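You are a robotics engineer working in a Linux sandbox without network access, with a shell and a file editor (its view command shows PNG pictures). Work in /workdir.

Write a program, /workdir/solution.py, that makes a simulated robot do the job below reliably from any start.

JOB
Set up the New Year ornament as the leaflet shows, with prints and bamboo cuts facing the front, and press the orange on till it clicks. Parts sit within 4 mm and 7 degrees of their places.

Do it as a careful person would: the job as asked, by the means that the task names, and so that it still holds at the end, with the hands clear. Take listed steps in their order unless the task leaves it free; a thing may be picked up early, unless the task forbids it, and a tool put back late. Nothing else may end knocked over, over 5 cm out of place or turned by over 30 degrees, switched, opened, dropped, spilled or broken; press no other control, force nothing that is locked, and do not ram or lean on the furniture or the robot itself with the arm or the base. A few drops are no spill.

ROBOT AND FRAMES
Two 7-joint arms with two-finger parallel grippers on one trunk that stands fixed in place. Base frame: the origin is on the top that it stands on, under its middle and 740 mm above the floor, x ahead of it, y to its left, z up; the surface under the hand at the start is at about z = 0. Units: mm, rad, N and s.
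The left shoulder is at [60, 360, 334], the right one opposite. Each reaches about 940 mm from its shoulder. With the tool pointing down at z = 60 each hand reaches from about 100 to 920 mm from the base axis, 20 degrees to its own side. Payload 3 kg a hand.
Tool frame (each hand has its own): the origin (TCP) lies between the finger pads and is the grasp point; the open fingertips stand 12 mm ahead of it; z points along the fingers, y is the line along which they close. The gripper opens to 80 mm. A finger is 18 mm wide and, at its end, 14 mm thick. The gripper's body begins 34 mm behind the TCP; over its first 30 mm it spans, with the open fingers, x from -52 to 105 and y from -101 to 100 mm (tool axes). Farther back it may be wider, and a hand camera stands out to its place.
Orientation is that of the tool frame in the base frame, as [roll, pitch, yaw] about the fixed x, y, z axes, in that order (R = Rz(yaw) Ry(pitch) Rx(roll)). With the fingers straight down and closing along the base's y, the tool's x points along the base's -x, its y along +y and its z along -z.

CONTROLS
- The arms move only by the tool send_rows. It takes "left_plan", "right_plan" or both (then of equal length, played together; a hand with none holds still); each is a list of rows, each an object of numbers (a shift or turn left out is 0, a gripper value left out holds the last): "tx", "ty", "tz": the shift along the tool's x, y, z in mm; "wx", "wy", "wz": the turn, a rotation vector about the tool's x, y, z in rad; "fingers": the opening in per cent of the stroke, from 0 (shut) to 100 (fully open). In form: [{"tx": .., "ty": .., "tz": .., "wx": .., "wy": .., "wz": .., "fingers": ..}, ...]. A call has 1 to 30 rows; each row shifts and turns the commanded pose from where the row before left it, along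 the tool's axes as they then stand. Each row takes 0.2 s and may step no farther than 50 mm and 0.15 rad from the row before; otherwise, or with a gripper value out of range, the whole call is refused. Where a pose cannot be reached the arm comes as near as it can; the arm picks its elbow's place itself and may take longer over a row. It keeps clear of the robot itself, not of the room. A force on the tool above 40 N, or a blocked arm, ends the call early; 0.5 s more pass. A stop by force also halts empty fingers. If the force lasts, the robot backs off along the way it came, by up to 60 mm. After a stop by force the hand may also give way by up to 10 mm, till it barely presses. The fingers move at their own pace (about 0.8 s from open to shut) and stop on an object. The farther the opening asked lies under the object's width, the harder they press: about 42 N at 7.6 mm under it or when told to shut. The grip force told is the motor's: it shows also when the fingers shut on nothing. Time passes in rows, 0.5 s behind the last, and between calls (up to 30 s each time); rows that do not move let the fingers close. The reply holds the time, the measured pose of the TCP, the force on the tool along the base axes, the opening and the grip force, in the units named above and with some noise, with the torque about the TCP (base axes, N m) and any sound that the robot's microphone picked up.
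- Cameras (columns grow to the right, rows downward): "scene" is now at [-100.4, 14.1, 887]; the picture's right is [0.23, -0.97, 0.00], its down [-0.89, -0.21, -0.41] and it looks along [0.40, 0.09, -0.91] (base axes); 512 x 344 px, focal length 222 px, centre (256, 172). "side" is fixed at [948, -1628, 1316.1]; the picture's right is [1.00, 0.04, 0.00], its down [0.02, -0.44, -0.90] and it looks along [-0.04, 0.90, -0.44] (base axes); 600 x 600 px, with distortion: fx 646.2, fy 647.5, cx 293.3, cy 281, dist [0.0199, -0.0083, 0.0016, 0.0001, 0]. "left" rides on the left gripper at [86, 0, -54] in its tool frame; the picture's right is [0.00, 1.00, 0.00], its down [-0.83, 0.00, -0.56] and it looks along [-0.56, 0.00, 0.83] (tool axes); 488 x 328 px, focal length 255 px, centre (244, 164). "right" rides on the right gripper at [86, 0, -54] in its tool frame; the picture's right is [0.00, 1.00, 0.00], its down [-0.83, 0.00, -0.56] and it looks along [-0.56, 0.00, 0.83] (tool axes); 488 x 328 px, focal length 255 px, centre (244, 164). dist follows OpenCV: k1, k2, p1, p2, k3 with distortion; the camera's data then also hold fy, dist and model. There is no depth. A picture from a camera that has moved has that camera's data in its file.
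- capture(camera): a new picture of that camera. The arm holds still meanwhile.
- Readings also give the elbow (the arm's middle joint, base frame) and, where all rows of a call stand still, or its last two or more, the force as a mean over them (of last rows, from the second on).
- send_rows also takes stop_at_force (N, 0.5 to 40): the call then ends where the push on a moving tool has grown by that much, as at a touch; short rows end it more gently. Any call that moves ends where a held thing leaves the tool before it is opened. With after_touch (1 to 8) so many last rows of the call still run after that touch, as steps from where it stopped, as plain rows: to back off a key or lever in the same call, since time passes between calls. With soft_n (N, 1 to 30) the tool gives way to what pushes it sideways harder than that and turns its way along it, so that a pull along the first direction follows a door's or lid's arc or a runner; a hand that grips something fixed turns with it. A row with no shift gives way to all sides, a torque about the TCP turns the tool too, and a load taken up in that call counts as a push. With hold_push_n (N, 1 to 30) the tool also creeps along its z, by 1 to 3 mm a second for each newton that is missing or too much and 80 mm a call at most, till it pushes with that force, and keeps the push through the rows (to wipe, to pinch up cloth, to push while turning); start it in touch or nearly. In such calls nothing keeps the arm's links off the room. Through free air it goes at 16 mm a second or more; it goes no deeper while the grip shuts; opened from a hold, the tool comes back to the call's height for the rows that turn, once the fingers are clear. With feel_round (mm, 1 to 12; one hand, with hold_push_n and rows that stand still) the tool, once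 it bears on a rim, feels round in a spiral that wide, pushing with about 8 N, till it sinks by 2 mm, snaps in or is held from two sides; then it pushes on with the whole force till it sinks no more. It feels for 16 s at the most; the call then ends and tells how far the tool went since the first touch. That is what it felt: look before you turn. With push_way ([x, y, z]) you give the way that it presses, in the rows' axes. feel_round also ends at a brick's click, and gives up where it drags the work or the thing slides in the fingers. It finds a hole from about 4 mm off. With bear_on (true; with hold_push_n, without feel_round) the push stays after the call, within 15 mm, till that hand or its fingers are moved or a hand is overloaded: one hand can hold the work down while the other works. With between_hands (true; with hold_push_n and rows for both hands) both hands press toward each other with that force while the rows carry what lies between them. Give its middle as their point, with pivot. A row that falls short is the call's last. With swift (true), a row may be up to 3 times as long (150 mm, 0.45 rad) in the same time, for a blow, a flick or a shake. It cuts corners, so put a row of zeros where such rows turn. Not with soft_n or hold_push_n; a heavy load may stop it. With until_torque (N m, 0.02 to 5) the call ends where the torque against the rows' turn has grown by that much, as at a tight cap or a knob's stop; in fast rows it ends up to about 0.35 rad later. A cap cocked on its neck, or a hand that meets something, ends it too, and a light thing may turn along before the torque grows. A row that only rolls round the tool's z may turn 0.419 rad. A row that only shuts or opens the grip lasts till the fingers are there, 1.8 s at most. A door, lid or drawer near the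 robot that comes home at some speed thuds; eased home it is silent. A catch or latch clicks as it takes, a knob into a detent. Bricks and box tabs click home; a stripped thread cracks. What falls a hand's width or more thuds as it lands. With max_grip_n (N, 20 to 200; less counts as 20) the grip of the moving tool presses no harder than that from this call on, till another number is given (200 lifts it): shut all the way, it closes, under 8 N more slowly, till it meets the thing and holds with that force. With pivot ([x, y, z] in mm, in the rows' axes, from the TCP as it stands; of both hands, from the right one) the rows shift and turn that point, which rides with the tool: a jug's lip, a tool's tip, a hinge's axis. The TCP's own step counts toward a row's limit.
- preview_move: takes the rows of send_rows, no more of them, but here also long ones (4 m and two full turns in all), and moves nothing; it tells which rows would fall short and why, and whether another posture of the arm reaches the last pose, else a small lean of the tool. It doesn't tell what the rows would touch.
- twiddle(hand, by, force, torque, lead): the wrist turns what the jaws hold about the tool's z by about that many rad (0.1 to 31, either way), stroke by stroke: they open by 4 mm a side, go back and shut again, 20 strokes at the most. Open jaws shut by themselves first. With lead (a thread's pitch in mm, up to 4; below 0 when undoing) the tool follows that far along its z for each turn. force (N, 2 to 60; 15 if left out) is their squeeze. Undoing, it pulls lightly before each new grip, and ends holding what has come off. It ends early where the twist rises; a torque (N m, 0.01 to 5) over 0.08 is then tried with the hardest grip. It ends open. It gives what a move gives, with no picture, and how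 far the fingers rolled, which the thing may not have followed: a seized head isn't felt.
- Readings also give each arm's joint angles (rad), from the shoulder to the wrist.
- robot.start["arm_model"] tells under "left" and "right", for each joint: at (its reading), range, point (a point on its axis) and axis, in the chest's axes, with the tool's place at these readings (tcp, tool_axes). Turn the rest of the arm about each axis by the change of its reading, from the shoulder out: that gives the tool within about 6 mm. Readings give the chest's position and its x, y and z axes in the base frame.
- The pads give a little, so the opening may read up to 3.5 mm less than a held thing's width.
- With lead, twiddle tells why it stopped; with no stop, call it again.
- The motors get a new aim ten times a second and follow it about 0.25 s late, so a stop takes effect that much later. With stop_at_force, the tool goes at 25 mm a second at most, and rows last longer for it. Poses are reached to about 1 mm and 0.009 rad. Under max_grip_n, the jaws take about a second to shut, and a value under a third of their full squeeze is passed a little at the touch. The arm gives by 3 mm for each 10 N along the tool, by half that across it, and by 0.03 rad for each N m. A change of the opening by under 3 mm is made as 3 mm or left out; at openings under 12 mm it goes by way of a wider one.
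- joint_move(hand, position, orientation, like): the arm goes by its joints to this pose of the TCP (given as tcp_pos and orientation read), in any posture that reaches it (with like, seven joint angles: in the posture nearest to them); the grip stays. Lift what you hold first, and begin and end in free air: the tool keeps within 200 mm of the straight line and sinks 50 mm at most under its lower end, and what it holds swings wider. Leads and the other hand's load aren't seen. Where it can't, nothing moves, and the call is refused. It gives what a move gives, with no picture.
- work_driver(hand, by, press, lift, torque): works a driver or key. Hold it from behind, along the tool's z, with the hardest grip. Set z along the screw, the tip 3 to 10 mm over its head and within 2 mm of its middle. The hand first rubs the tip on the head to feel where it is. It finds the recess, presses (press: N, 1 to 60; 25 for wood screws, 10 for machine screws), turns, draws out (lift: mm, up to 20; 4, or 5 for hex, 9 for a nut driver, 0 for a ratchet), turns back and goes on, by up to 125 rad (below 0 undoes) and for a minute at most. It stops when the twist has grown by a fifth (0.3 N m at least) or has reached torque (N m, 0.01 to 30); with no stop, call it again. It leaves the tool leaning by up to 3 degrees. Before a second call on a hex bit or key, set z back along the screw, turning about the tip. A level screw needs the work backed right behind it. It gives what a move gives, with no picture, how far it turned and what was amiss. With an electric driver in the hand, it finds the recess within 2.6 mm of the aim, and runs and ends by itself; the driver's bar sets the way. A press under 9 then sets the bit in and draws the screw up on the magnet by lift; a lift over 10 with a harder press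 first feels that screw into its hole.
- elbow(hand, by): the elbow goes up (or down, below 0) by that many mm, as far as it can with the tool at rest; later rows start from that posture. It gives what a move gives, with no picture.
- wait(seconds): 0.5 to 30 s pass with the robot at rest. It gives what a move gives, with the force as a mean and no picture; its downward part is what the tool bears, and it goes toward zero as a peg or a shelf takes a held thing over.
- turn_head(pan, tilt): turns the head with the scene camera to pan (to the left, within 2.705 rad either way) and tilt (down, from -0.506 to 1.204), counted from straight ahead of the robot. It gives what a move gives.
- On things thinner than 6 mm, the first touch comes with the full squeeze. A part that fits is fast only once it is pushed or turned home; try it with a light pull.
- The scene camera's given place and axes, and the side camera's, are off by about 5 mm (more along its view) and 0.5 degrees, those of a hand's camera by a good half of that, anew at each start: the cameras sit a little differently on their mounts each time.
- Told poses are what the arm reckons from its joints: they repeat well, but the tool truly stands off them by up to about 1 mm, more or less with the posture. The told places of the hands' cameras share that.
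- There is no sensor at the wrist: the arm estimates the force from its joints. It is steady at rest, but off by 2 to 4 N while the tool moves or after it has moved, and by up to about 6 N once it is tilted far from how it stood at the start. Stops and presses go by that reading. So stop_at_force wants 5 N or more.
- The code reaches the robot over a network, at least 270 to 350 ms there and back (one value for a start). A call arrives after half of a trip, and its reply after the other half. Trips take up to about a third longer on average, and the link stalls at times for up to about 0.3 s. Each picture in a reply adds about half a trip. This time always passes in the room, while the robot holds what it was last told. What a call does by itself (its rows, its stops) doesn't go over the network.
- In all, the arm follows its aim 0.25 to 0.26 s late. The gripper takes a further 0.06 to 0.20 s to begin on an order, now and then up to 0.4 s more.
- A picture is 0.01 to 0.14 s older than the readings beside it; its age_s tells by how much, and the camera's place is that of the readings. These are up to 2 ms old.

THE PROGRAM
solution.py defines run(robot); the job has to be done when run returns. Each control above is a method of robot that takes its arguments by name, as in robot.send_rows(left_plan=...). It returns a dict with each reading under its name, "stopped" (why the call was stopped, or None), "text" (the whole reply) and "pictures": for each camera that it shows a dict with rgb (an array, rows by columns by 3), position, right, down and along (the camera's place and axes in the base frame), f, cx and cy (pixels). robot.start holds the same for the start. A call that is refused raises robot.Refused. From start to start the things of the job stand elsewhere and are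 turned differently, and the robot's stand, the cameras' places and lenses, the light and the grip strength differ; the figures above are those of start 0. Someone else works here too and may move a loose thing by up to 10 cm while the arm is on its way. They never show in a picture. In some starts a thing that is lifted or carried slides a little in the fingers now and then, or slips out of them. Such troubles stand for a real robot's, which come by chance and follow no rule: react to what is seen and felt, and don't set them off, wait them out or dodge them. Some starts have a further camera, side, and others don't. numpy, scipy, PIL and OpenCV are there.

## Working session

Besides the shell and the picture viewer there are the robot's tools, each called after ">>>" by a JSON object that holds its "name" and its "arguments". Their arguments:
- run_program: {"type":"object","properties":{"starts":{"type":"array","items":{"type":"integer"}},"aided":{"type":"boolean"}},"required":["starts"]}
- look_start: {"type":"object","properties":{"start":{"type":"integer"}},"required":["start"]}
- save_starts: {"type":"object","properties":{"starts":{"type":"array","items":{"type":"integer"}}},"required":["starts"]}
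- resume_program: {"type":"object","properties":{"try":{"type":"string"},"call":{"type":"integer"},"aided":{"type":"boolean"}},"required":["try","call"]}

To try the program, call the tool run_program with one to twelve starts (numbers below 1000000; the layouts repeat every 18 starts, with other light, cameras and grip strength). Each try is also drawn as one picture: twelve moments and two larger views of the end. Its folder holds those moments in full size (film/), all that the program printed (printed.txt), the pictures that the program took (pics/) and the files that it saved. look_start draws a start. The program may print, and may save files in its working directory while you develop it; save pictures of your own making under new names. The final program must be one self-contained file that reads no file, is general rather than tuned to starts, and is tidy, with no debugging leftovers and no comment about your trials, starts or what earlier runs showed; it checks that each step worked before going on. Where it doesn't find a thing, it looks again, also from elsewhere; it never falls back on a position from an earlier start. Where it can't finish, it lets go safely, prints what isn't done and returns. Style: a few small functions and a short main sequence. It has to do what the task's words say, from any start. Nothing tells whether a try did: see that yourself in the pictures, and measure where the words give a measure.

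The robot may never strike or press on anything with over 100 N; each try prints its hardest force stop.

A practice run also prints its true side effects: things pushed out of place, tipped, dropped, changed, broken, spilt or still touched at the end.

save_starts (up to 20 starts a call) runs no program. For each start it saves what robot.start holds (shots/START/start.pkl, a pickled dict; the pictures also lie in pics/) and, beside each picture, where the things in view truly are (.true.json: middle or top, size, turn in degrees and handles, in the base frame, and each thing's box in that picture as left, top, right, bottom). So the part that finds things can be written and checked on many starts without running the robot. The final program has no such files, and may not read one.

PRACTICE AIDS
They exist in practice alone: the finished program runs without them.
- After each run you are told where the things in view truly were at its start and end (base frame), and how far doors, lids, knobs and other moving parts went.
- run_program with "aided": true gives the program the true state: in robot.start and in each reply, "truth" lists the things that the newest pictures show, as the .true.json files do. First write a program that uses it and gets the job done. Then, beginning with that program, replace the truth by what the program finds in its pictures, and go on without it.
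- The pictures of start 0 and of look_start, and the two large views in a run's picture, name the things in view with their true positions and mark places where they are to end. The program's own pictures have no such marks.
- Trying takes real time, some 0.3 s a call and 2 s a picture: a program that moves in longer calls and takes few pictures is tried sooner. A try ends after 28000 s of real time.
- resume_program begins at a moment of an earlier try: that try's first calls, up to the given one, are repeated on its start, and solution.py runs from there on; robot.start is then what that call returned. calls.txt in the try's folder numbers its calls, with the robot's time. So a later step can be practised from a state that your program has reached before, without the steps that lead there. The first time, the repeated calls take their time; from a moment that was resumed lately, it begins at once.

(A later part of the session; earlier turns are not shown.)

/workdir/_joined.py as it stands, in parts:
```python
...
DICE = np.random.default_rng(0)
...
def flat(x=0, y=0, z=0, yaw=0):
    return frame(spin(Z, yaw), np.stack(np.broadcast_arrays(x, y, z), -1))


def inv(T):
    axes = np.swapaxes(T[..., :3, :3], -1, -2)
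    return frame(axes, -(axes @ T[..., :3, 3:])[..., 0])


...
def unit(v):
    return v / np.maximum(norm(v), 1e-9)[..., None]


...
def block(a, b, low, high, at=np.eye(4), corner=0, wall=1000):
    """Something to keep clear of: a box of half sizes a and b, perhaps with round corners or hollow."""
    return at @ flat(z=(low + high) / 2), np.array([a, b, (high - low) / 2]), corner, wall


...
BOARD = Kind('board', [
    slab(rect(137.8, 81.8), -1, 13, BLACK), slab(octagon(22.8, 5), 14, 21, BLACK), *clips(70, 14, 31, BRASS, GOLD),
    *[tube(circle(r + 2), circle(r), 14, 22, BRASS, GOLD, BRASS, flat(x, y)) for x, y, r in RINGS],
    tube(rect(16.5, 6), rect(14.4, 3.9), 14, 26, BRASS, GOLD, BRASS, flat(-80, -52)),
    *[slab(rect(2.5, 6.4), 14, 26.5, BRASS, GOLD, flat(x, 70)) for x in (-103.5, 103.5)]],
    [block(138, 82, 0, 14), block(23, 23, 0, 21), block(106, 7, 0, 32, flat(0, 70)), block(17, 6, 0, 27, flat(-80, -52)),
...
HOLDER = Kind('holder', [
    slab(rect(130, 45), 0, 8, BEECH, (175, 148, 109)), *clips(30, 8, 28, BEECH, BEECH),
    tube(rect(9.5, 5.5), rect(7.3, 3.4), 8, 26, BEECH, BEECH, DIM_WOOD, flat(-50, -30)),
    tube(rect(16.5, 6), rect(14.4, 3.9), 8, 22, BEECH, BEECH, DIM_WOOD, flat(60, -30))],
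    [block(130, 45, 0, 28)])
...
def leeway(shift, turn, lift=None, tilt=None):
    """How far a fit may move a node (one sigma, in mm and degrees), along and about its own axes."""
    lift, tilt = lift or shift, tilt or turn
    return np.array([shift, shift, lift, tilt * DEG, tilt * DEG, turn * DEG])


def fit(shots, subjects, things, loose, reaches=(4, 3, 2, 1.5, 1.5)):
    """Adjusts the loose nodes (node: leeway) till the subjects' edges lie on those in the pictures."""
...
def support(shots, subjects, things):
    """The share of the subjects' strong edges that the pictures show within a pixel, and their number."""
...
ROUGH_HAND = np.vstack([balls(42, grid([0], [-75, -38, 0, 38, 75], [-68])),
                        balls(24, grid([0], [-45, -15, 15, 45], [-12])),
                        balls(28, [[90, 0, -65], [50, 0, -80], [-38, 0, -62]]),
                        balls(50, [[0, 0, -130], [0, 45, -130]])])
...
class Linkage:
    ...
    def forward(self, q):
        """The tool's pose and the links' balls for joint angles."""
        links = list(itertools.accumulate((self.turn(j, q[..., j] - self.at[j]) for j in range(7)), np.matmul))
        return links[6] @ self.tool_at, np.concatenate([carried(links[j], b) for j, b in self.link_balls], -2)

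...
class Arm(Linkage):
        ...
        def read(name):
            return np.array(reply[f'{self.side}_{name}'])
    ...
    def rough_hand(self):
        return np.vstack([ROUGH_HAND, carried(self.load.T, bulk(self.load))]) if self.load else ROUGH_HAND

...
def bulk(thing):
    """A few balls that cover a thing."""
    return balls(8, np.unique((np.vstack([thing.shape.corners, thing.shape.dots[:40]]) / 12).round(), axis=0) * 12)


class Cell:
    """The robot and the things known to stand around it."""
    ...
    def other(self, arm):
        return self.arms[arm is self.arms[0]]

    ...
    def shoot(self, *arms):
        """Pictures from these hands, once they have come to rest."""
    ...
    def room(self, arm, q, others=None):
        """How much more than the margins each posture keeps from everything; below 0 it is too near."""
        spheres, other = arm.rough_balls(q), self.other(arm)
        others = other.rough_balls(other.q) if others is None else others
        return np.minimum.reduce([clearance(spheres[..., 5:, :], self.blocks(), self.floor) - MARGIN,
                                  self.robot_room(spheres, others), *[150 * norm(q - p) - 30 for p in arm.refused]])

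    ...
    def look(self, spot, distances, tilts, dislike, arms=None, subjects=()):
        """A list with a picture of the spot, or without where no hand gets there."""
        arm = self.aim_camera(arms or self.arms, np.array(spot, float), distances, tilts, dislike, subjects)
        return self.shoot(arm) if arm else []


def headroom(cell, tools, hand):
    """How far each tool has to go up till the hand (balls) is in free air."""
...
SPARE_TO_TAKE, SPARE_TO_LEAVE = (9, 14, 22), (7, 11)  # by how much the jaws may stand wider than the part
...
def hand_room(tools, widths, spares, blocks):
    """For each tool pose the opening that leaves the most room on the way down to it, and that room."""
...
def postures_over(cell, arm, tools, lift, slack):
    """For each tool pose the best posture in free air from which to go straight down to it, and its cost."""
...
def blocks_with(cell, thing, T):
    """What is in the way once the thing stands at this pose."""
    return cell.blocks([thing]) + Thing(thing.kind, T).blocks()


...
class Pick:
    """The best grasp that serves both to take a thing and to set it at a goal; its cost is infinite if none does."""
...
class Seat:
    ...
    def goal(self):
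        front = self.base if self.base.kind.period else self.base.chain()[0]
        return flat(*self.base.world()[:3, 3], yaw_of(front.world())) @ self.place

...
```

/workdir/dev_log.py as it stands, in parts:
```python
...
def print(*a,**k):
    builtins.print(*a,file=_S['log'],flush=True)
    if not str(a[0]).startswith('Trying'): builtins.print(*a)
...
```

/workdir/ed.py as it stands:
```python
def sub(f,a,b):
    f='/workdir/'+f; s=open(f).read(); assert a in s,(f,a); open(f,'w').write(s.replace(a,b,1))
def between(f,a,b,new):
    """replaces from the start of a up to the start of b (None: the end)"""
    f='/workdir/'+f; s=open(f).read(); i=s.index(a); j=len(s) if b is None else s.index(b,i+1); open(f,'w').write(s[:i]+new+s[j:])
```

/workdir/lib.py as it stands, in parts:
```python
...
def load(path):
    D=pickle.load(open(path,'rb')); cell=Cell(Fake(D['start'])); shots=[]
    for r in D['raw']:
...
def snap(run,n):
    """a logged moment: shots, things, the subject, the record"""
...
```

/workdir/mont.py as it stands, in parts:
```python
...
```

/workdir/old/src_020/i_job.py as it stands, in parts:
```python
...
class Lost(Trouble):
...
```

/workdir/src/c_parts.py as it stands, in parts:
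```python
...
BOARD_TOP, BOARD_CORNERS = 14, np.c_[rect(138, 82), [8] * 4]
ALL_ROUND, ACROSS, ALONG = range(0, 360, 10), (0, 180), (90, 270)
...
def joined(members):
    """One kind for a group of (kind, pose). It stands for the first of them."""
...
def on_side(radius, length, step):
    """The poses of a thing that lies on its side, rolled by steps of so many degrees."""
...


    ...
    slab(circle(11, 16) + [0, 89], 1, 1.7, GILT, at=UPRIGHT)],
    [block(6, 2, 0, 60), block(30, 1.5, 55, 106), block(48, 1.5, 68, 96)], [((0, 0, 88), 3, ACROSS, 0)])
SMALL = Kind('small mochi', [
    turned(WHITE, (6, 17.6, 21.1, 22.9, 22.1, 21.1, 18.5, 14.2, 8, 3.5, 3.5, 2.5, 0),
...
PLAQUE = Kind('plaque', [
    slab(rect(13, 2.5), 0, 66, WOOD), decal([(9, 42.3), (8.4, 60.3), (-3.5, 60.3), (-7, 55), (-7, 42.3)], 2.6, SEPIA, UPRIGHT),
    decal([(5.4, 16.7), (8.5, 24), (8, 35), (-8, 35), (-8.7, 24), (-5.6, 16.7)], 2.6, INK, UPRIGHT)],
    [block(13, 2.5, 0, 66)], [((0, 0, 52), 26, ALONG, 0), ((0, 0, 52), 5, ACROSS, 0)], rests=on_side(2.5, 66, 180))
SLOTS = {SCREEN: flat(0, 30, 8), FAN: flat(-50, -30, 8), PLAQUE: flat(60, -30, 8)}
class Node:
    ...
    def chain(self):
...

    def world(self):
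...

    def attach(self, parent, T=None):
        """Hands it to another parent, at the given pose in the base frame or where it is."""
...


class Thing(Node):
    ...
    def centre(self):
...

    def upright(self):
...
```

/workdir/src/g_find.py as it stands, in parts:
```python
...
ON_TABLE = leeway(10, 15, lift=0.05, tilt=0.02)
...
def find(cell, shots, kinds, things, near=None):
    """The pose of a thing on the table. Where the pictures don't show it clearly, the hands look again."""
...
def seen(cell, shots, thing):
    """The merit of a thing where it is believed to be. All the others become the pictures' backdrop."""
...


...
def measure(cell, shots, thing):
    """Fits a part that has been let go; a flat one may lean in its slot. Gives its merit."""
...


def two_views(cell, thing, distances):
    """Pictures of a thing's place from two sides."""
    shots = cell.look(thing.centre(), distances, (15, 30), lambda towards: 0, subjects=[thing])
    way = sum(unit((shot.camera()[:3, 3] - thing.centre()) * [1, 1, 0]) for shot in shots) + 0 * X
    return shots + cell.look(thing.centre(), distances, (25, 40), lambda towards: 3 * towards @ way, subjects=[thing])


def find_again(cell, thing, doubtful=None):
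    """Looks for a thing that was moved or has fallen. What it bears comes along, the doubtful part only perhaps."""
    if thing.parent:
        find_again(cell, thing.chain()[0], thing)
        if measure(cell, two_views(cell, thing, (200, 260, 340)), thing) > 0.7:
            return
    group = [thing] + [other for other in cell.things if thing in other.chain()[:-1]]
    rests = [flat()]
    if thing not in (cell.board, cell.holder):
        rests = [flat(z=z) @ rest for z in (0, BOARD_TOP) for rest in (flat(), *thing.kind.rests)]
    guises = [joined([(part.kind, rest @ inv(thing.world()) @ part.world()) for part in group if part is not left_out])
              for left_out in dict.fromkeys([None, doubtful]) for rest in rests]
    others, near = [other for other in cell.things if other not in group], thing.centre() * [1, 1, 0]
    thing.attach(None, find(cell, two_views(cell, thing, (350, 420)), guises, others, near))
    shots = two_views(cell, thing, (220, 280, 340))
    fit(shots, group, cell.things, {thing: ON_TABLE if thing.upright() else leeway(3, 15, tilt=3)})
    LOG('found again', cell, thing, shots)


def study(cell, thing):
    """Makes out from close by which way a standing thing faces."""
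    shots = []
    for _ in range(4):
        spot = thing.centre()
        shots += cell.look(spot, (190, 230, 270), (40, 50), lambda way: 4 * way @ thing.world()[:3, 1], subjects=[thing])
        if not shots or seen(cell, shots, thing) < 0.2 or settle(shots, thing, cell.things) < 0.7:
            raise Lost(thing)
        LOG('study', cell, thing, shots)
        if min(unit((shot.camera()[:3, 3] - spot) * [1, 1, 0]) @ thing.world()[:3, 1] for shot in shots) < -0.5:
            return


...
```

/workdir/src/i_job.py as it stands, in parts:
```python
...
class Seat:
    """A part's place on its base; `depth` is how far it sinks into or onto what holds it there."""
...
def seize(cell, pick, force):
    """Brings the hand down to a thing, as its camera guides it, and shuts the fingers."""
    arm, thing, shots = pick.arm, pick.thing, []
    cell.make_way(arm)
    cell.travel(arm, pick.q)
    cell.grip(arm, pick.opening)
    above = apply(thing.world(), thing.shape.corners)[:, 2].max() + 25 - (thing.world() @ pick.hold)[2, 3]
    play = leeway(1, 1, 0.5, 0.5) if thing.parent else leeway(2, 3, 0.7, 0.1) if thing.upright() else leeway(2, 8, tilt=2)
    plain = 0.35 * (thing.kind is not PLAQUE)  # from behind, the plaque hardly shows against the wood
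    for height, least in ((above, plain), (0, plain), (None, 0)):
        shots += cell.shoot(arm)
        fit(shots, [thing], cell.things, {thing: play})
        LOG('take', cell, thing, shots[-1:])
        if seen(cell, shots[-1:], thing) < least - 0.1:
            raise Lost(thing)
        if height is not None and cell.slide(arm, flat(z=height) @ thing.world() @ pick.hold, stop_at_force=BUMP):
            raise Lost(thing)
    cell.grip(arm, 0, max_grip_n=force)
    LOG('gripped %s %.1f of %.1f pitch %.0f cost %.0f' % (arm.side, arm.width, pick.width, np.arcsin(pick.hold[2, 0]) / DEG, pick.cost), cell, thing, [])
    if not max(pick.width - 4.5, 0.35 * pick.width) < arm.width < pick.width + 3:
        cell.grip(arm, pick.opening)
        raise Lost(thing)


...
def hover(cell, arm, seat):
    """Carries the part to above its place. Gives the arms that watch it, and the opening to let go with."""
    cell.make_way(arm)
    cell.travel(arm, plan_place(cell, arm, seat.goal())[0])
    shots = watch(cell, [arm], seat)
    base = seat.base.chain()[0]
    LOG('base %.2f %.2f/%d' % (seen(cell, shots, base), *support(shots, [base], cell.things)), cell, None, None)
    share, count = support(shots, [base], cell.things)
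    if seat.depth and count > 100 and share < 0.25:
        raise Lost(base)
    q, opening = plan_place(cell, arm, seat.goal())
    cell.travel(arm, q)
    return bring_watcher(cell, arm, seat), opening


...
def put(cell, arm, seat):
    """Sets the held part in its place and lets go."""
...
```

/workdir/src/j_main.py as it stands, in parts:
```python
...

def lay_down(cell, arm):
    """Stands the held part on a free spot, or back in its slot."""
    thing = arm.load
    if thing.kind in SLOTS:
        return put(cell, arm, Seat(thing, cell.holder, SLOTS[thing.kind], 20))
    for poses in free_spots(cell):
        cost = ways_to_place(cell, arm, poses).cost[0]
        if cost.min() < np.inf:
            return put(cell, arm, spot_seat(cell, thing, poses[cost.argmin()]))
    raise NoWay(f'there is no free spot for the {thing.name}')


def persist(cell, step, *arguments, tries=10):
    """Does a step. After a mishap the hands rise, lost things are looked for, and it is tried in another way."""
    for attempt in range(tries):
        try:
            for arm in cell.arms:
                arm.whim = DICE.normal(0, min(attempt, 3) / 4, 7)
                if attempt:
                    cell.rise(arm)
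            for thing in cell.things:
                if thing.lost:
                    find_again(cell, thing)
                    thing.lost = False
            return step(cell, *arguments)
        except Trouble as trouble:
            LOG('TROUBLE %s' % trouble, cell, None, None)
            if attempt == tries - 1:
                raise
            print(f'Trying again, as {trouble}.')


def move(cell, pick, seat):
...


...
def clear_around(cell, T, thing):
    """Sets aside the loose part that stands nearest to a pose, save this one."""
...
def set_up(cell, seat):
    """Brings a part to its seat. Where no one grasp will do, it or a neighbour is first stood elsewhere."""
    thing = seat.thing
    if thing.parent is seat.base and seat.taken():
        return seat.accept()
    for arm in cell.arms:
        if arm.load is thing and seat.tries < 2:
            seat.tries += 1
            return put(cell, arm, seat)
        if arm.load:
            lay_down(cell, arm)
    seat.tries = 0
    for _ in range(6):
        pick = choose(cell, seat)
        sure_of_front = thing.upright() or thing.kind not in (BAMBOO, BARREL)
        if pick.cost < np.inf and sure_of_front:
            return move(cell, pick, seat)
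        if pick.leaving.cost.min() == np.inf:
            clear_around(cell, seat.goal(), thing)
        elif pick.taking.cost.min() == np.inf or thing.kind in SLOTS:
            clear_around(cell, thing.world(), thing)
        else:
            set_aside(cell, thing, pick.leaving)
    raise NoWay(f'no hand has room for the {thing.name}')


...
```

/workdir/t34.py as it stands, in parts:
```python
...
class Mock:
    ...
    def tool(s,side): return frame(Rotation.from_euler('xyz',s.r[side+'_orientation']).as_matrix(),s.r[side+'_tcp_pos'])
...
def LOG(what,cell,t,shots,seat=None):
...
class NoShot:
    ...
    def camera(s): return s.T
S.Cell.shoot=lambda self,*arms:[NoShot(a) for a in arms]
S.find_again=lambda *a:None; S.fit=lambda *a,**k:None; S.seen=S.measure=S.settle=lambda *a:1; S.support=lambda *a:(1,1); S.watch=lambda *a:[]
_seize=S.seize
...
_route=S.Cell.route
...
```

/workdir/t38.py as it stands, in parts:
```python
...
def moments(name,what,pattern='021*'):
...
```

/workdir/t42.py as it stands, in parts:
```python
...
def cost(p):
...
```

```bash
cd /workdir; for d in runs/021*; do echo $d $(stat -c %y $d/log.txt | cut -c6-19) $(stat -c %y $d/s016.pkl 2>/dev/null| cut -c6-19) $(tail -n 1 $d/log.txt | cut -c1-30); done; ls runs | tail -15; stat -c %y old/src_021; du -sh runs; df -h /workdir | tail -1; cat > t55.py <<'EOF'
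import sys
exec(open('t34.py').read().split("for n in [int(a)")[0])
_pp=S.plan_place
def plan_place(cell,arm,goal):
    try: return _pp(cell,arm,goal)
    except NoWay:
        tools=(goal@inv(arm.load.T))[None]; bl=blocks_with(cell,arm.load,goal)
        print('   goal',goal[:3,3],arm.side,'room',hand_room(tools,np.array([arm.span]),SPARE_TO_LEAVE,bl),'tilt',tools[0,2,2],postures_over(cell,arm,tools,0,1.5),'h',headroom(cell,tools,arm.rough_hand()),headroom(cell,tools,ROUGH_HAND),headroom(cell,goal[None],bulk(arm.load)))
        raise
S.plan_place=plan_place
def route(self,arm,goal):
    try: return _route(self,arm,goal)
    except NoWay:
        print('   route',[f.name for f in traceback.extract_stack()[-6:-1]],arm.side,arm.load and arm.load.name,'from',arm.tool[:3,3],arm.q,self.room(arm,arm.q),'to',arm.forward(goal)[0][:3,3],goal,self.room(arm,goal),'other',self.other(arm).q)
        r,self.robot=self.robot,None; pickle.dump((self,arm.side,goal,True),open('routes/f%d_%d.pkl'%(n,r.n),'wb')); self.robot=r
        raise
S.Cell.route=route
exec("for n in [int(a)"+open('t34.py').read().split("for n in [int(a)")[1])
EOF
export OMP_NUM_THREADS=1 OPENBLAS_NUM_THREADS=1; (timeout 570 python t55.py 7 > o1.txt 2>&1 &  timeout 570 python t55.py 14 12 > o2.txt 2>&1; wait); cat o1.txt o2.txt | grep -v '^Trying'
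```

```text
runs/021_start1 01-03 08:46:34 01-03 08:18:33 TROUBLE no hand has ro
runs/021_start10 01-03 08:36:00 01-03 08:15:53 138 c767 t1642 plaque verify m
runs/021_start13 01-03 08:26:47 01-03 08:21:01 TROUBLE the left arm h
runs/021_start15 01-03 08:38:04 01-03 08:18:33 138 c829 t1753 plaque verify m
runs/021_start16 01-03 09:04:51 01-03 08:17:36 TROUBLE the holder is
runs/021_start17 01-03 09:04:43 01-03 08:14:50 TROUBLE the holder is
runs/021_start4 01-03 08:38:19 01-03 08:18:37 136 c793 t1782 plaque verify m
runs/021_start6 01-03 09:05:23 01-03 08:20:28 TROUBLE the holder is
runs/021_start8 01-03 08:52:46 01-03 08:16:04 TROUBLE the screen is
runs/021_start9 01-03 08:37:40 01-03 08:18:45 137 c770 t1733 plaque verify m
020_start10
020_start13
020_start4
020_start8
021_start1
021_start10
021_start13
021_start15
021_start16
021_start17
021_start4
021_start6
021_start8
021_start9
022_start7
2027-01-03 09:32:02.613397345 +0000
1.7G	runs
/dev/vda        252G  4.3G   77G   6% /
layout 7
   None shift from [166. 121.] -84 to [276. 121.] -84 force [0. 0. 0.]
   route ['set_up', 'move', 'put', 'hover', 'travel'] left bamboo from [ 251.65 -255.3   175.96] [0.41 0.69 0.78 1.87 0.57 0.83 1.15] 3.9645731086293665 to [284.86 222.42 175.97] [-1.6   0.63  1.21  2.84 -2.49 -0.41 -2.49] 3.746579985033513 other [-1.5 -0.4  0.   1.9  0.   1.5 -0.8]
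   None TROUBLE the left arm has no clear way
   380 moves, 68 s
layout 14
   bamboo aside to [240.  80.]
   route ['put', 'hover', 'bring_watcher', 'aim_camera', 'travel'] left None from [ 91.16 805.19 574.16] [-1.5 -0.4  0.   1.9  0.   1.5 -0.8] 32.0 to [158.93 -60.5  198.5 ] [-0.16  0.71  1.63  2.38 -0.88  1.29 -3.2 ] 32.0 other [0.27 0.5  0.66 2.07 0.51 1.38 0.68]
   bamboo aside to [440. 240.]
   goal [ 255.42 -117.07   19.  ] left room (array([31.28]), array([5.16])) tilt -0.6427876672047085 (array([[ 2.15,  0.36, -0.75,  2.25, -0.79,  0.96, -0.84]]), array([inf])) h [101.] [114.2] [101.]
   None TROUBLE the hand has no room to set the bamboo there
   goal [ 255.42 -117.07   19.  ] left room (array([31.28]), array([5.16])) tilt -0.6427876672047085 (array([[-0.37, -1.17,  1.78,  2.29,  0.4 ,  0.79, -1.67]]), array([inf])) h [101.] [114.2] [101.]
   None TROUBLE the hand has no room to set the bamboo there
   447 moves, 84 s
layout 12
   None shift from [254. -71.] -6 to [292.11 -49.  ] -18 force [0. 0. 0.]
   route ['put', 'hover', 'bring_watcher', 'aim_camera', 'travel'] left None from [ 91.66 805.32 574.06] [-1.5 -0.4  0.   1.9  0.   1.5 -0.8] 32.0 to [ 110.7  -115.3   188.56] [ 0.21  0.94  1.55  2.25 -1.25  1.59 -3.55] 11.478074397273133 other [-0.71  0.91  1.6   2.56 -1.06  1.2   0.45]
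   goal [202.54  -0.99  19.  ] right room (array([31.28]), array([3.3])) tilt -0.6427876096865393 (array([[-0.01, -0.89,  1.6 ,  2.6 ,  0.1 ,  0.9 , -1.31]]), array([inf])) h [121.] [114.27] [101.]
   None TROUBLE the hand has no room to set the bamboo there
   goal [202.54  -0.99  19.  ] right room (array([31.28]), array([3.3])) tilt -0.6427876096865393 (array([[-0.02, -0.65,  1.56,  2.59, -0.2 ,  0.92, -1.08]]), array([inf])) h [121.] [114.27] [101.]
   None TROUBLE the hand has no room to set the bamboo there
   goal [202.54  -0.99  19.  ] right room (array([31.28]), array([3.3])) tilt -0.6427876096865393 (array([[-0.01, -1.01,  1.61,  2.59,  0.25,  0.92, -1.43]]), array([inf])) h [121.] [114.27] [101.]
   None TROUBLE the hand has no room to set the bamboo there
   route ['look', 'aim_camera', 'make_way', 'park', 'travel'] right None from [360.13 160.96 149.25] [ 1.83  0.54 -0.66  2.08 -0.91  0.71 -0.96] 6.171696499662573 to [  91.6  -805.33  574.12] [-1.5 -0.4  0.   1.9  0.   1.5 -0.8] 32.0 other [-0.83  0.59  1.61  2.32 -0.71  1.09 -2.96]
   route ['choose', 'study', 'look', 'aim_camera', 'travel'] left None from [344.95 133.48 151.27] [ 0.14 -0.21  0.6   2.83  0.04  0.51  1.74] 22.574269751078475 to [ 274.43 -234.73  144.4 ] [-2.54 -0.54 -2.5   2.03 -0.86  0.58  1.15] 23.90306571743804 other [-1.5 -0.4  0.   1.9  0.   1.5 -0.8]
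   route ['choose', 'study', 'look', 'aim_camera', 'travel'] left None from [344.95 133.48 151.27] [ 0.14 -0.21  0.6   2.83  0.04  0.51  1.74] 22.574269751078475 to [ 271.71 -197.52  170.13] [-2.52 -0.35 -2.58  2.22 -0.55  0.4   0.57] 32.0 other [-1.5 -0.4  0.   1.9  0.   1.5 -0.8]
   route ['choose', 'study', 'look', 'aim_camera', 'travel'] left None from [344.95 133.48 151.27] [ 0.14 -0.21  0.6   2.83  0.04  0.51  1.74] 22.574269751078475 to [ 256.4  -170.98  195.85] [-2.5  -0.19 -2.58  2.34 -0.37  0.39  0.45] 32.0 other [-1.5 -0.4  0.   1.9  0.   1.5 -0.8]
   route ['move', 'take', 'seize', 'seize', 'travel'] left None from [ 286.97 -223.98  144.45] [ 0.37  0.61  0.83  2.06 -0.95  0.54  0.8 ] 23.95907836750871 to [ 309.5  -265.44  146.77] [-2.37 -0.63 -2.54  2.02  1.02 -0.26  1.86] 15.102600104489134 other [-1.5 -0.4  0.   1.9  0.   1.5 -0.8]
   None TROUBLE the left arm has no clear way
   route ['put', 'hover', 'bring_watcher', 'aim_camera', 'travel'] left None from [ 91.66 805.32 574.06] [-1.5 -0.4  0.   1.9  0.   1.5 -0.8] 32.0 to [321.9  -44.23 271.94] [-2.81  0.1  -2.5   2.31  0.14  1.   -2.61] 12.428179568318399 other [-0.45  1.6   1.65  2.91 -2.14  1.93 -1.2 ]
   route ['put', 'hover', 'bring_watcher', 'aim_camera', 'travel'] left None from [ 91.66 805.32 574.06] [-1.5 -0.4  0.   1.9  0.   1.5 -0.8] 32.0 to [329.47  -0.82 271.95] [-2.68  0.2  -2.71  2.42  0.19  0.97 -2.37] 8.813256922835066 other [-0.45  1.6   1.65  2.91 -2.14  1.93 -1.2 ]
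   route ['put', 'hover', 'bring_watcher', 'aim_camera', 'travel'] left None from [ 91.66 805.32 574.06] [-1.5 -0.4  0.   1.9  0.   1.5 -0.8] 32.0 to [321.73  42.57 271.96] [-2.69  0.34 -2.75  2.56  0.27  0.95 -2.14] 6.902707049983405 other [-0.45  1.6   1.65  2.91 -2.14  1.93 -1.2 ]
   455 moves, 163 s
```

```bash
cd /workdir && sed -n 30,80p lib.py; cat t38.py | head -30; cat stats.py
```

```text
SURVEYS=sorted(glob.glob('/workdir/runs/*/survey.pkl'))
def posed(path):
    """a survey with mounts and things fitted from the truth"""
    cell,shots,D=load(path); things=true_things(D['truth']); board=[t for t in things if t.kind is BOARD][0]; n=D['n']
    loose={board:leeway(3,2,.1,.01),**{a.mount:leeway(4,.6) for a in cell.arms}}
    fit(shots[n:],[board],things,loose,(8,6,4,3,2,1.5))
    loose.update({s.stance:leeway(.3,.05) for s in shots}); loose.update({t:leeway(.4,.4,.01,.01) for t in things if t is not board})
    fit(shots,things,things,loose,(4,2,1.5))
    return cell,shots,D,things
BYNAME={k.name:k for k in (BOARD,HOLDER,LEAFLET,FOOT,SCREEN,TRAY,LARGE,FAN,SMALL,FRUIT,TUB,BAMBOO,BARREL,PLAQUE)}
class FakeArm: pass
def snap(run,n):
    """a logged moment: shots, things, the subject, the record"""
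    D=pickle.load(open(glob.glob(f'/workdir/runs/{run}')[0]+'/s%03d.pkl'%n,'rb')); shots=[]
    for r in D['shots']:
        a=FakeArm(); a.side=r['side']; a.stance=Node(r['stance']); a.mount=Node(r['mount']); a.gain=r['gain']
        rgb=cv2.imdecode(r['jpg'],1)
        s=Shot(a,dict(rgb=rgb,f=r['f'],cx=r['centre'][0]+.5,cy=r['centre'][1]+.5),r['balls'],r['table']); s.balance(); s.raw=rgb; s.rec=r; shots.append(s)
    things=[Thing(BYNAME[name],T) for name,T in D['things']]
    return shots,things,things[D['thing']],D
def zoom(shot,thing,things,size=480,subjects=None,plain=False,pad=1.25):
    c=apply(shot.view(thing),thing.shape.middle); u=shot.pixels(c); r=max(min(thing.shape.radius*pad/max(c[2],50)*shot.f,200),20); k=size/2/r
    M=np.array([[k,0,size/2-k*u[0]],[0,k,size/2-k*u[1]]]); im=cv2.warpAffine(np.clip(shot.image,0,255).astype(np.uint8),M,(size,size),flags=cv2.INTER_CUBIC)
    if not plain:
        for t in subjects or [thing]:
            p,w,st=shot.outline(t,things)
            if len(p):
                for v,s in zip(shot.project(t,p,w)[1]*k+M[:,2],st): cv2.circle(im,(int(v[0]),int(v[1])),1,(0,255,255) if norm(s)>45 else (255,0,255),-1)
    return im
def sheet(ims,name,cols=4):
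    ims=list(ims)
    while len(ims)%cols: ims.append(ims[0]*0)
    cv2.imwrite('/workdir/pics/'+name,np.vstack([np.hstack(ims[i:i+cols]) for i in range(0,len(ims),cols)])[...,::-1])
import json
LAY=pickle.load(open('/workdir/layouts.pkl','rb'))
def load_pics(run,count=10):
    """the first pictures of a run as shots"""
    n=int(run.split('start')[1].split('_')[0]); cell=Cell(Fake(pickle.load(open(f'/workdir/shots/{n if n<57 else n%18}/start.pkl','rb')))); shots=[]
    for f in [f for f in sorted(glob.glob(run+'/pics/*.json')) if ('left' in f or 'right' in f) and '/000_' not in f and 'true' not in f][:count]:
        c=json.load(open(f)); arm=cell.arms['right' in f]; C=frame(Rotation.from_matrix(np.transpose([c[k] for k in('right','down','along')])).as_matrix(),c['position'])
        tool=C@inv(arm.mount.T); arm.stance=Node(tool); o=cell.other(arm)
        sp=np.vstack([carried(tool,HAND_BODY),finger_balls(tool,80.),o.rough_balls(PARKED),balls(60,[[0,0,20],[0,0,90]])]+[balls(80,np.linspace(a.points[0]*[1,1,0],a.points[0],5)) for a in cell.arms])
        c['rgb']=cv2.imread(f[:-4]+'png')[...,::-1].copy(); shots.append(Shot(arm,c,sp,cell.table))
    learn_table(cell,shots[:10])
    for s in shots[10:]: s.balance(); s.table=cell.table
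    return cell,shots,LAY[n%18]
def kind_named(name): return BYNAME[name]
from lib import *
import re
def moments(name,what,pattern='021*'):
    for f in sorted(glob.glob('/workdir/runs/%s/log.txt'%pattern)):
        for l in open(f):
            m=re.match(r' *(\d+) c\d+ t\d+ %s (%s) merit'%(name,what),l)
            if m: yield f.split('/')[3],int(m[1]),l
if __name__=='__main__':
    ims=[]
    for run,n,l in moments(sys.argv[1],sys.argv[2]):
        shots,things,t,D=snap(run,n)
        for s in shots:
            im=zoom(s,t,things,320,plain=len(sys.argv)>3,pad=1.05); cv2.putText(im,'%s:%d %s %.2f'%(run[9:],n,s.arm.side[0],support([s],[t],things)[0]),(5,20),0,.6,(255,255,0),2); ims.append(im)
    sheet(ims[:24],'show.png',6)
"""stats.py pattern: merits and errors by kind and moment"""
import re,glob,sys,numpy as np,collections
np.set_printoptions(precision=2,suppress=True)
R=collections.defaultdict(list)
for f in sorted(glob.glob('/workdir/runs/%s/log.txt'%sys.argv[1])):
    for l in open(f):
        m=re.match(r' *(\d+) c\d+ t\d+ (.*?) (take|watch|verify|study|found again) merit (\S+) (.*?) miss (.*?) err \[(.*?)\] yaw (\S+) tilt (\d+)/(\d+)',l)
        if m:
            e=np.array(m[7].split(),float); two=len(m[5].split())>1
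            R[m[2],m[3]+('2' if two and m[3]=='watch' else '')].append((float(m[4]),np.hypot(*e[:2]),abs(e[2]),abs(float(m[8])),abs(int(m[9])-int(m[10])),f.split('/')[3][9:]+':'+m[1]))
for k in sorted(R):
    A=np.array([r[:5] for r in R[k]]); bad=[r[5] for r in R[k] if r[1]>2 or r[2]>2 or r[3]>3 or r[4]>2]
    print('%-12s %-7s n%3d merit %5.2f %5.2f %5.2f  xy %.1f z %.1f yaw %.0f  bad %d %s'%(*k,len(A),*np.percentile(A[:,0],[0,10,50]),*np.percentile(A[:,1:4],90,axis=0),len(bad),' '.join(bad[:6])))
```

```bash
cd /workdir && export OMP_NUM_THREADS=1 OPENBLAS_NUM_THREADS=1; cat > t56.py <<'EOF'
from t38 import *
for name,what in (('plaque','take'),('fan','take'),('barrel','verify'),('large mochi','verify')):
  out=[]
  for run,n,l in list(moments(name,what))[::3][:14]:
    shots,things,t,D=snap(run,n); h=[x for x in things if x.kind is (HOLDER if what=='take' else BOARD)][0]
    fit(shots,[h],things,{h:leeway(1.5,.7,.01,.01)}); a=support(shots,[h],things); T=h.T; h.T=T@flat(40,35); fit(shots,[h],things,{h:leeway(1.5,.7,.01,.01)}); b=support(shots,[h],things)
    out.append('%.2f/%d|%.2f/%d'%(*a,*b))
  print(name,*out)
EOF
python t56.py; python stats.py '021*'
```

```text
plaque 0.67/615|0.06/696 0.69/319|0.02/446 0.61/323|0.01/450 0.85/555|0.13/696 0.80/489|0.14/602 0.84/569|0.08/703
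fan 0.64/213|0.03/344 0.73/211|0.06/308 0.67/214|0.02/368 0.54/226|0.04/327 0.72/230|0.04/422 0.57/239|0.02/262 0.78/226|0.03/534 0.59/236|0.01/213
barrel 0.89/493|0.09/626 0.93/628|0.08/454 0.93/574|0.11/611
large mochi 0.96/793|0.08/440 0.97/749|0.11/575 0.96/800|0.14/622
bamboo       study   n 30 merit  1.15  1.24  1.33  xy 1.1 z 0.3 yaw 1  bad 0 
bamboo       take    n 48 merit  0.60  0.85  1.02  xy 1.0 z 0.3 yaw 1  bad 0 
bamboo       verify  n 16 merit  1.18  1.19  1.28  xy 0.8 z 0.4 yaw 1  bad 0 
bamboo       watch   n 16 merit  0.92  0.97  1.15  xy 0.9 z 0.7 yaw 1  bad 0 
bamboo       watch2  n 48 merit  0.79  0.95  1.12  xy 0.8 z 0.6 yaw 1  bad 1 9:104
barrel       study   n 13 merit  1.09  1.12  1.16  xy 1.1 z 0.0 yaw 53  bad 2 1:120 16:118
barrel       take    n 24 merit  0.56  0.80  1.06  xy 1.5 z 0.9 yaw 3  bad 0 
barrel       verify  n  8 merit  1.16  1.18  1.21  xy 1.0 z 0.9 yaw 3  bad 0 
barrel       watch   n  8 merit  0.67  0.75  1.06  xy 1.3 z 0.9 yaw 2  bad 0 
barrel       watch2  n 24 merit  0.28  0.50  0.94  xy 1.0 z 0.7 yaw 3  bad 0 
board        found again n  8 merit  1.28  1.29  1.38  xy 0.5 z 1.0 yaw 0  bad 0 
fan          take    n 24 merit  1.01  1.10  1.32  xy 0.7 z 0.1 yaw 0  bad 0 
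fan          verify  n  8 merit  1.20  1.23  1.35  xy 0.9 z 0.1 yaw 0  bad 0 
fan          watch   n  8 merit  0.88  0.94  1.04  xy 0.8 z 0.8 yaw 0  bad 0 
fan          watch2  n 24 merit  0.59  0.77  1.06  xy 1.1 z 0.5 yaw 0  bad 0 
foot         take    n 30 merit  0.28  0.62  0.90  xy 0.8 z 0.6 yaw 1  bad 0 
foot         verify  n 10 merit  1.22  1.24  1.28  xy 1.2 z 0.5 yaw 0  bad 0 
foot         watch   n 10 merit  0.44  0.48  0.79  xy 0.8 z 0.6 yaw 0  bad 0 
foot         watch2  n 30 merit  0.82  0.92  1.02  xy 1.0 z 0.5 yaw 0  bad 0 
holder       found again n  1 merit  0.29  0.29  0.29  xy 0.6 z 0.0 yaw 1  bad 0 
large mochi  found again n  3 merit  0.30  0.49  1.24  xy 15.5 z 0.1 yaw 0  bad 1 13:33
large mochi  take    n 28 merit -0.95  0.45  1.17  xy 7.6 z 0.5 yaw 0  bad 3 10:33 13:32 13:34
large mochi  verify  n  8 merit  0.91  0.96  1.06  xy 1.0 z 0.4 yaw 0  bad 0 
large mochi  watch   n  8 merit  0.63  0.92  1.08  xy 1.2 z 0.4 yaw 0  bad 0 
large mochi  watch2  n 24 merit  0.49  0.62  0.89  xy 1.1 z 0.4 yaw 0  bad 0 
orange       found again n  1 merit  0.94  0.94  0.94  xy 1.3 z 0.1 yaw 0  bad 0 
orange       take    n 26 merit -0.91  0.99  1.21  xy 1.6 z 0.6 yaw 0  bad 1 15:63
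orange       verify  n  8 merit  1.28  1.28  1.29  xy 0.6 z 0.6 yaw 0  bad 0 
orange       watch   n  8 merit  0.78  0.79  0.97  xy 2.0 z 0.8 yaw 0  bad 1 9:67
orange       watch2  n 26 merit  0.58  0.67  0.95  xy 2.9 z 0.9 yaw 0  bad 12 1:71 1:72 1:73 1:75 10:70 16:70
plaque       found again n  1 merit -0.50 -0.50 -0.50  xy 512.9 z 6.0 yaw 99  bad 1 1:134
plaque       take    n 18 merit  0.06  0.26  0.52  xy 0.9 z 0.4 yaw 1  bad 0 
plaque       verify  n  4 merit  1.06  1.07  1.15  xy 0.9 z 0.3 yaw 2  bad 0 
plaque       watch   n  4 merit  0.66  0.69  0.79  xy 1.4 z 2.0 yaw 0  bad 1 15:133
plaque       watch2  n 12 merit  0.30  0.64  0.93  xy 2.0 z 1.8 yaw 1  bad 3 15:134 15:135 15:137
screen       take    n 30 merit  0.39  0.68  1.03  xy 1.0 z 0.8 yaw 0  bad 0 
screen       verify  n 10 merit -0.09  0.55  0.73  xy 5.3 z 6.2 yaw 0  bad 1 8:45
screen       watch   n 11 merit -0.09 -0.03  0.48  xy 8.8 z 12.0 yaw 1  bad 4 1:16 8:16 8:37 9:16
screen       watch2  n 51 merit  0.07  0.24  0.55  xy 12.9 z 14.3 yaw 1  bad 22 1:17 8:17 8:18 8:19 8:21 8:22
small mochi  take    n 24 merit  0.69  0.86  1.15  xy 1.0 z 0.5 yaw 0  bad 0 
small mochi  verify  n  8 merit  0.63  0.67  0.78  xy 0.9 z 0.7 yaw 0  bad 0 
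small mochi  watch   n  8 merit  0.24  0.25  0.58  xy 0.9 z 0.3 yaw 0  bad 0 
small mochi  watch2  n 24 merit  0.23  0.54  1.14  xy 1.0 z 0.7 yaw 0  bad 0 
tray         found again n  1 merit  1.06  1.06  1.06  xy 0.7 z 0.5 yaw 0  bad 0 
tray         take    n 29 merit -0.30  0.94  1.11  xy 0.9 z 0.5 yaw 0  bad 1 16:23
tray         verify  n  9 merit  1.31  1.33  1.37  xy 0.5 z 0.4 yaw 0  bad 0 
tray         watch   n  9 merit  1.14  1.18  1.27  xy 0.7 z 0.5 yaw 0  bad 0 
tray         watch2  n 27 merit  1.07  1.18  1.28  xy 0.7 z 0.7 yaw 0  bad 0 
tub          take    n 48 merit  0.72  0.99  1.35  xy 1.0 z 0.7 yaw 0  bad 0 
tub          verify  n 16 merit  1.08  1.27  1.38  xy 0.9 z 0.6 yaw 0  bad 0 
tub          watch   n 16 merit  0.91  0.94  1.06  xy 1.1 z 0.9 yaw 0  bad 0 
tub          watch2  n 48 merit  0.88  1.03  1.14  xy 1.0 z 0.7 yaw 0  bad 0 
```

```bash
cd /workdir && python - <<'EOF'
from ed import *
between('src/g_find.py','def two_views(','def study(','''def two_views(cell, thing, distances):
    """Pictures of a thing's place from its front and from another side."""
    spot = thing.centre()
    shots = cell.look(spot, distances, (15, 30), lambda towards: 3 * towards @ thing.world()[:3, 1], subjects=[thing])
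    way = sum(unit((shot.camera()[:3, 3] - spot) * [1, 1, 0]) for shot in shots) + 0 * X
    return shots + cell.look(spot, distances, (25, 40), lambda towards: 3 * (towards @ way) ** 2, subjects=[thing])


def shifted(cell, shots, base):
    """Whether the pictures show that the board or the holder is no longer where it was."""
    share, count = support(shots, [base], cell.things)
    return count > 100 and share < 0.25


def find_again(cell, thing, doubtful=None):
    """Looks for a thing that was moved or has fallen. What it bears comes along, the doubtful part only perhaps."""
    for _ in range(2 * bool(thing.parent)):
        shots = two_views(cell, thing, (200, 260, 340))
        if measure(cell, shots, thing) > 0.55:
            return
        if shifted(cell, shots, thing.chain()[0]):
            find_again(cell, thing.chain()[0], thing)
    group = [thing] + [other for other in cell.things if thing in other.chain()[:-1]]
    rests = [flat()]
    if thing not in (cell.board, cell.holder):
        rests = [flat(z=z) @ rest for z in (0, BOARD_TOP) for rest in (flat(), *thing.kind.rests)]
    guises = [joined([(part.kind, rest @ inv(thing.world()) @ part.world()) for part in group if part is not left_out])
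              for left_out in dict.fromkeys([None, doubtful]) for rest in rests]
    others, near = [other for other in cell.things if other not in group], thing.centre() * [1, 1, 0]
    thing.attach(None, find(cell, two_views(cell, thing, (350, 420)), guises, others, near))
    shots = two_views(cell, thing, (220, 280, 340))
    fit(shots, group, cell.things, {thing: ON_TABLE if thing.upright() else leeway(3, 15, tilt=3)})
    LOG('found again', cell, thing, shots)


''')
between('src/i_job.py',"    base = seat.base.chain()[0]\n","    q, opening = plan_place","""    if seat.depth and shifted(cell, shots, seat.base.chain()[0]):
        raise Lost(seat.base.chain()[0])
""")
between('src/i_job.py',"    plain = 0.35","        if height is not None",'''    least = -0.1 if thing.kind is PLAQUE else 0.3  # from behind, the plaque hardly shows against the wood
    for height in (above, 0, None):
        shots += cell.shoot(arm)
        fit(shots, [thing], cell.things, {thing: play})
        LOG('take', cell, thing, shots[-1:])
        if seen(cell, shots[-1:], thing) < (-0.1 if height is None else least):
            raise Lost(thing)
        if thing.parent and shifted(cell, shots, thing.chain()[0]):
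            raise Lost(thing)
''')
sub('src/j_main.py','''def lay_down(cell, arm):''','''def slot_seat(cell, thing):
    return Seat(thing, cell.holder, SLOTS[thing.kind], 20)


def lay_down(cell, arm):''')
sub('src/j_main.py','put(cell, arm, Seat(thing, cell.holder, SLOTS[thing.kind], 20))','put(cell, arm, slot_seat(cell, thing))')
sub('src/j_main.py','''        elif pick.taking.cost.min() == np.inf or thing.kind in SLOTS:
            clear_around(cell, thing.world(), thing)
''','''        elif pick.taking.cost.min() == np.inf or thing.parent is cell.holder:
            clear_around(cell, thing.world(), thing)
        elif thing.kind in SLOTS:
            move(cell, Pick(cell, thing, slot_seat(cell, thing).goal()), slot_seat(cell, thing))
''')
sub('src/j_main.py','arm.whim = DICE.normal(0, min(attempt, 3) / 4, 7)','arm.whim = DICE.normal(0, min(attempt, 3) / 4, 7) * [0.3, 1, 0.3, 1, 1, 1, 1]')
sub('src/c_parts.py',"""[((0, 0, 88), 3, ACROSS, 0)])""","""
    [((0, 0, 88), 3, ACROSS, 0), ((0, 0, 37), 12, ALONG, 10)], rests=on_side(2, 106, 180))""")
sub('src/c_parts.py',"block(48, 1.5, 68, 96)], \n","block(48, 1.5, 68, 96)],\n")
EOF
python build.py dev_log.py; export OMP_NUM_THREADS=1 OPENBLAS_NUM_THREADS=1; sed -i 's/S.find_again=lambda \*a:None;/S.find_again=lambda *a:None; S.shifted=lambda *a:False;/' t34.py; (timeout 570 python t34.py 3 > o1.txt 2>&1 &  timeout 570 python t32.py > o2.txt 2>&1; wait); cat o1.txt; tail -n 30 o2.txt; cat t32.py
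```

```text
layout 3
   None shift from [419.  36.] 2 to [397.35  48.5 ] 2 force [0. 0. 0.]
   355 moves, 73 s
"""the survey's finds on stored pictures"""
from lib import *
for path in sys.argv[1:]:
    cell,shots,D=load(path); truth=true_things(D['truth']); things=cell.things; n=D['n']; line=path+': '
    def go(kinds,kind,S_):
        global line
        score,T=locate(S_,kinds,things,EVERYWHERE); t=Thing(kind,T)
        e=min(norm((u.T-T)[:2,3]) for u in truth if u.kind is kind) if T is not None else -1
        line+='%s %.2f e%.1f; '%(kind.name[:6],score,e); things.append(t); return t
    b=go([BOARD],BOARD,shots[:n]); loose={b:leeway(8,3,.05,.02),**{a.mount:leeway(4,.5) for a in cell.arms}}
    fit(shots[:n],[b],things,loose,(6,4,3,2,1.5))
    h=go([joined([(HOLDER,flat()),*SLOTS.items()])],HOLDER,shots[:n]); things+=[Thing(k,T,h) for k,T in SLOTS.items()]
    go([LEAFLET],LEAFLET,shots[:n]); fit(shots,[b],things,loose,(5,4,3,2))
    for k in (TRAY,FOOT,LARGE,SMALL,FRUIT,BAMBOO,BAMBOO,BARREL,TUB,TUB): go([k],k,shots)
    line+=' | absent: '
    for k in (TRAY,FOOT,LARGE,SMALL,FRUIT,BAMBOO,BARREL,TUB): line+='%.2f '%locate(shots[:n],[k],things,EVERYWHERE)[0]
    print(line,flush=True)
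```

```bash
cd /workdir && export OMP_NUM_THREADS=1 OPENBLAS_NUM_THREADS=1; ls runs/*/survey.pkl | wc -l; (nohup python t32.py $(ls runs/*/survey.pkl | head -18) > o32.txt 2>&1 &) ; mkdir -p old/src_023 && cp src/* old/src_023/
```

```text
9
```

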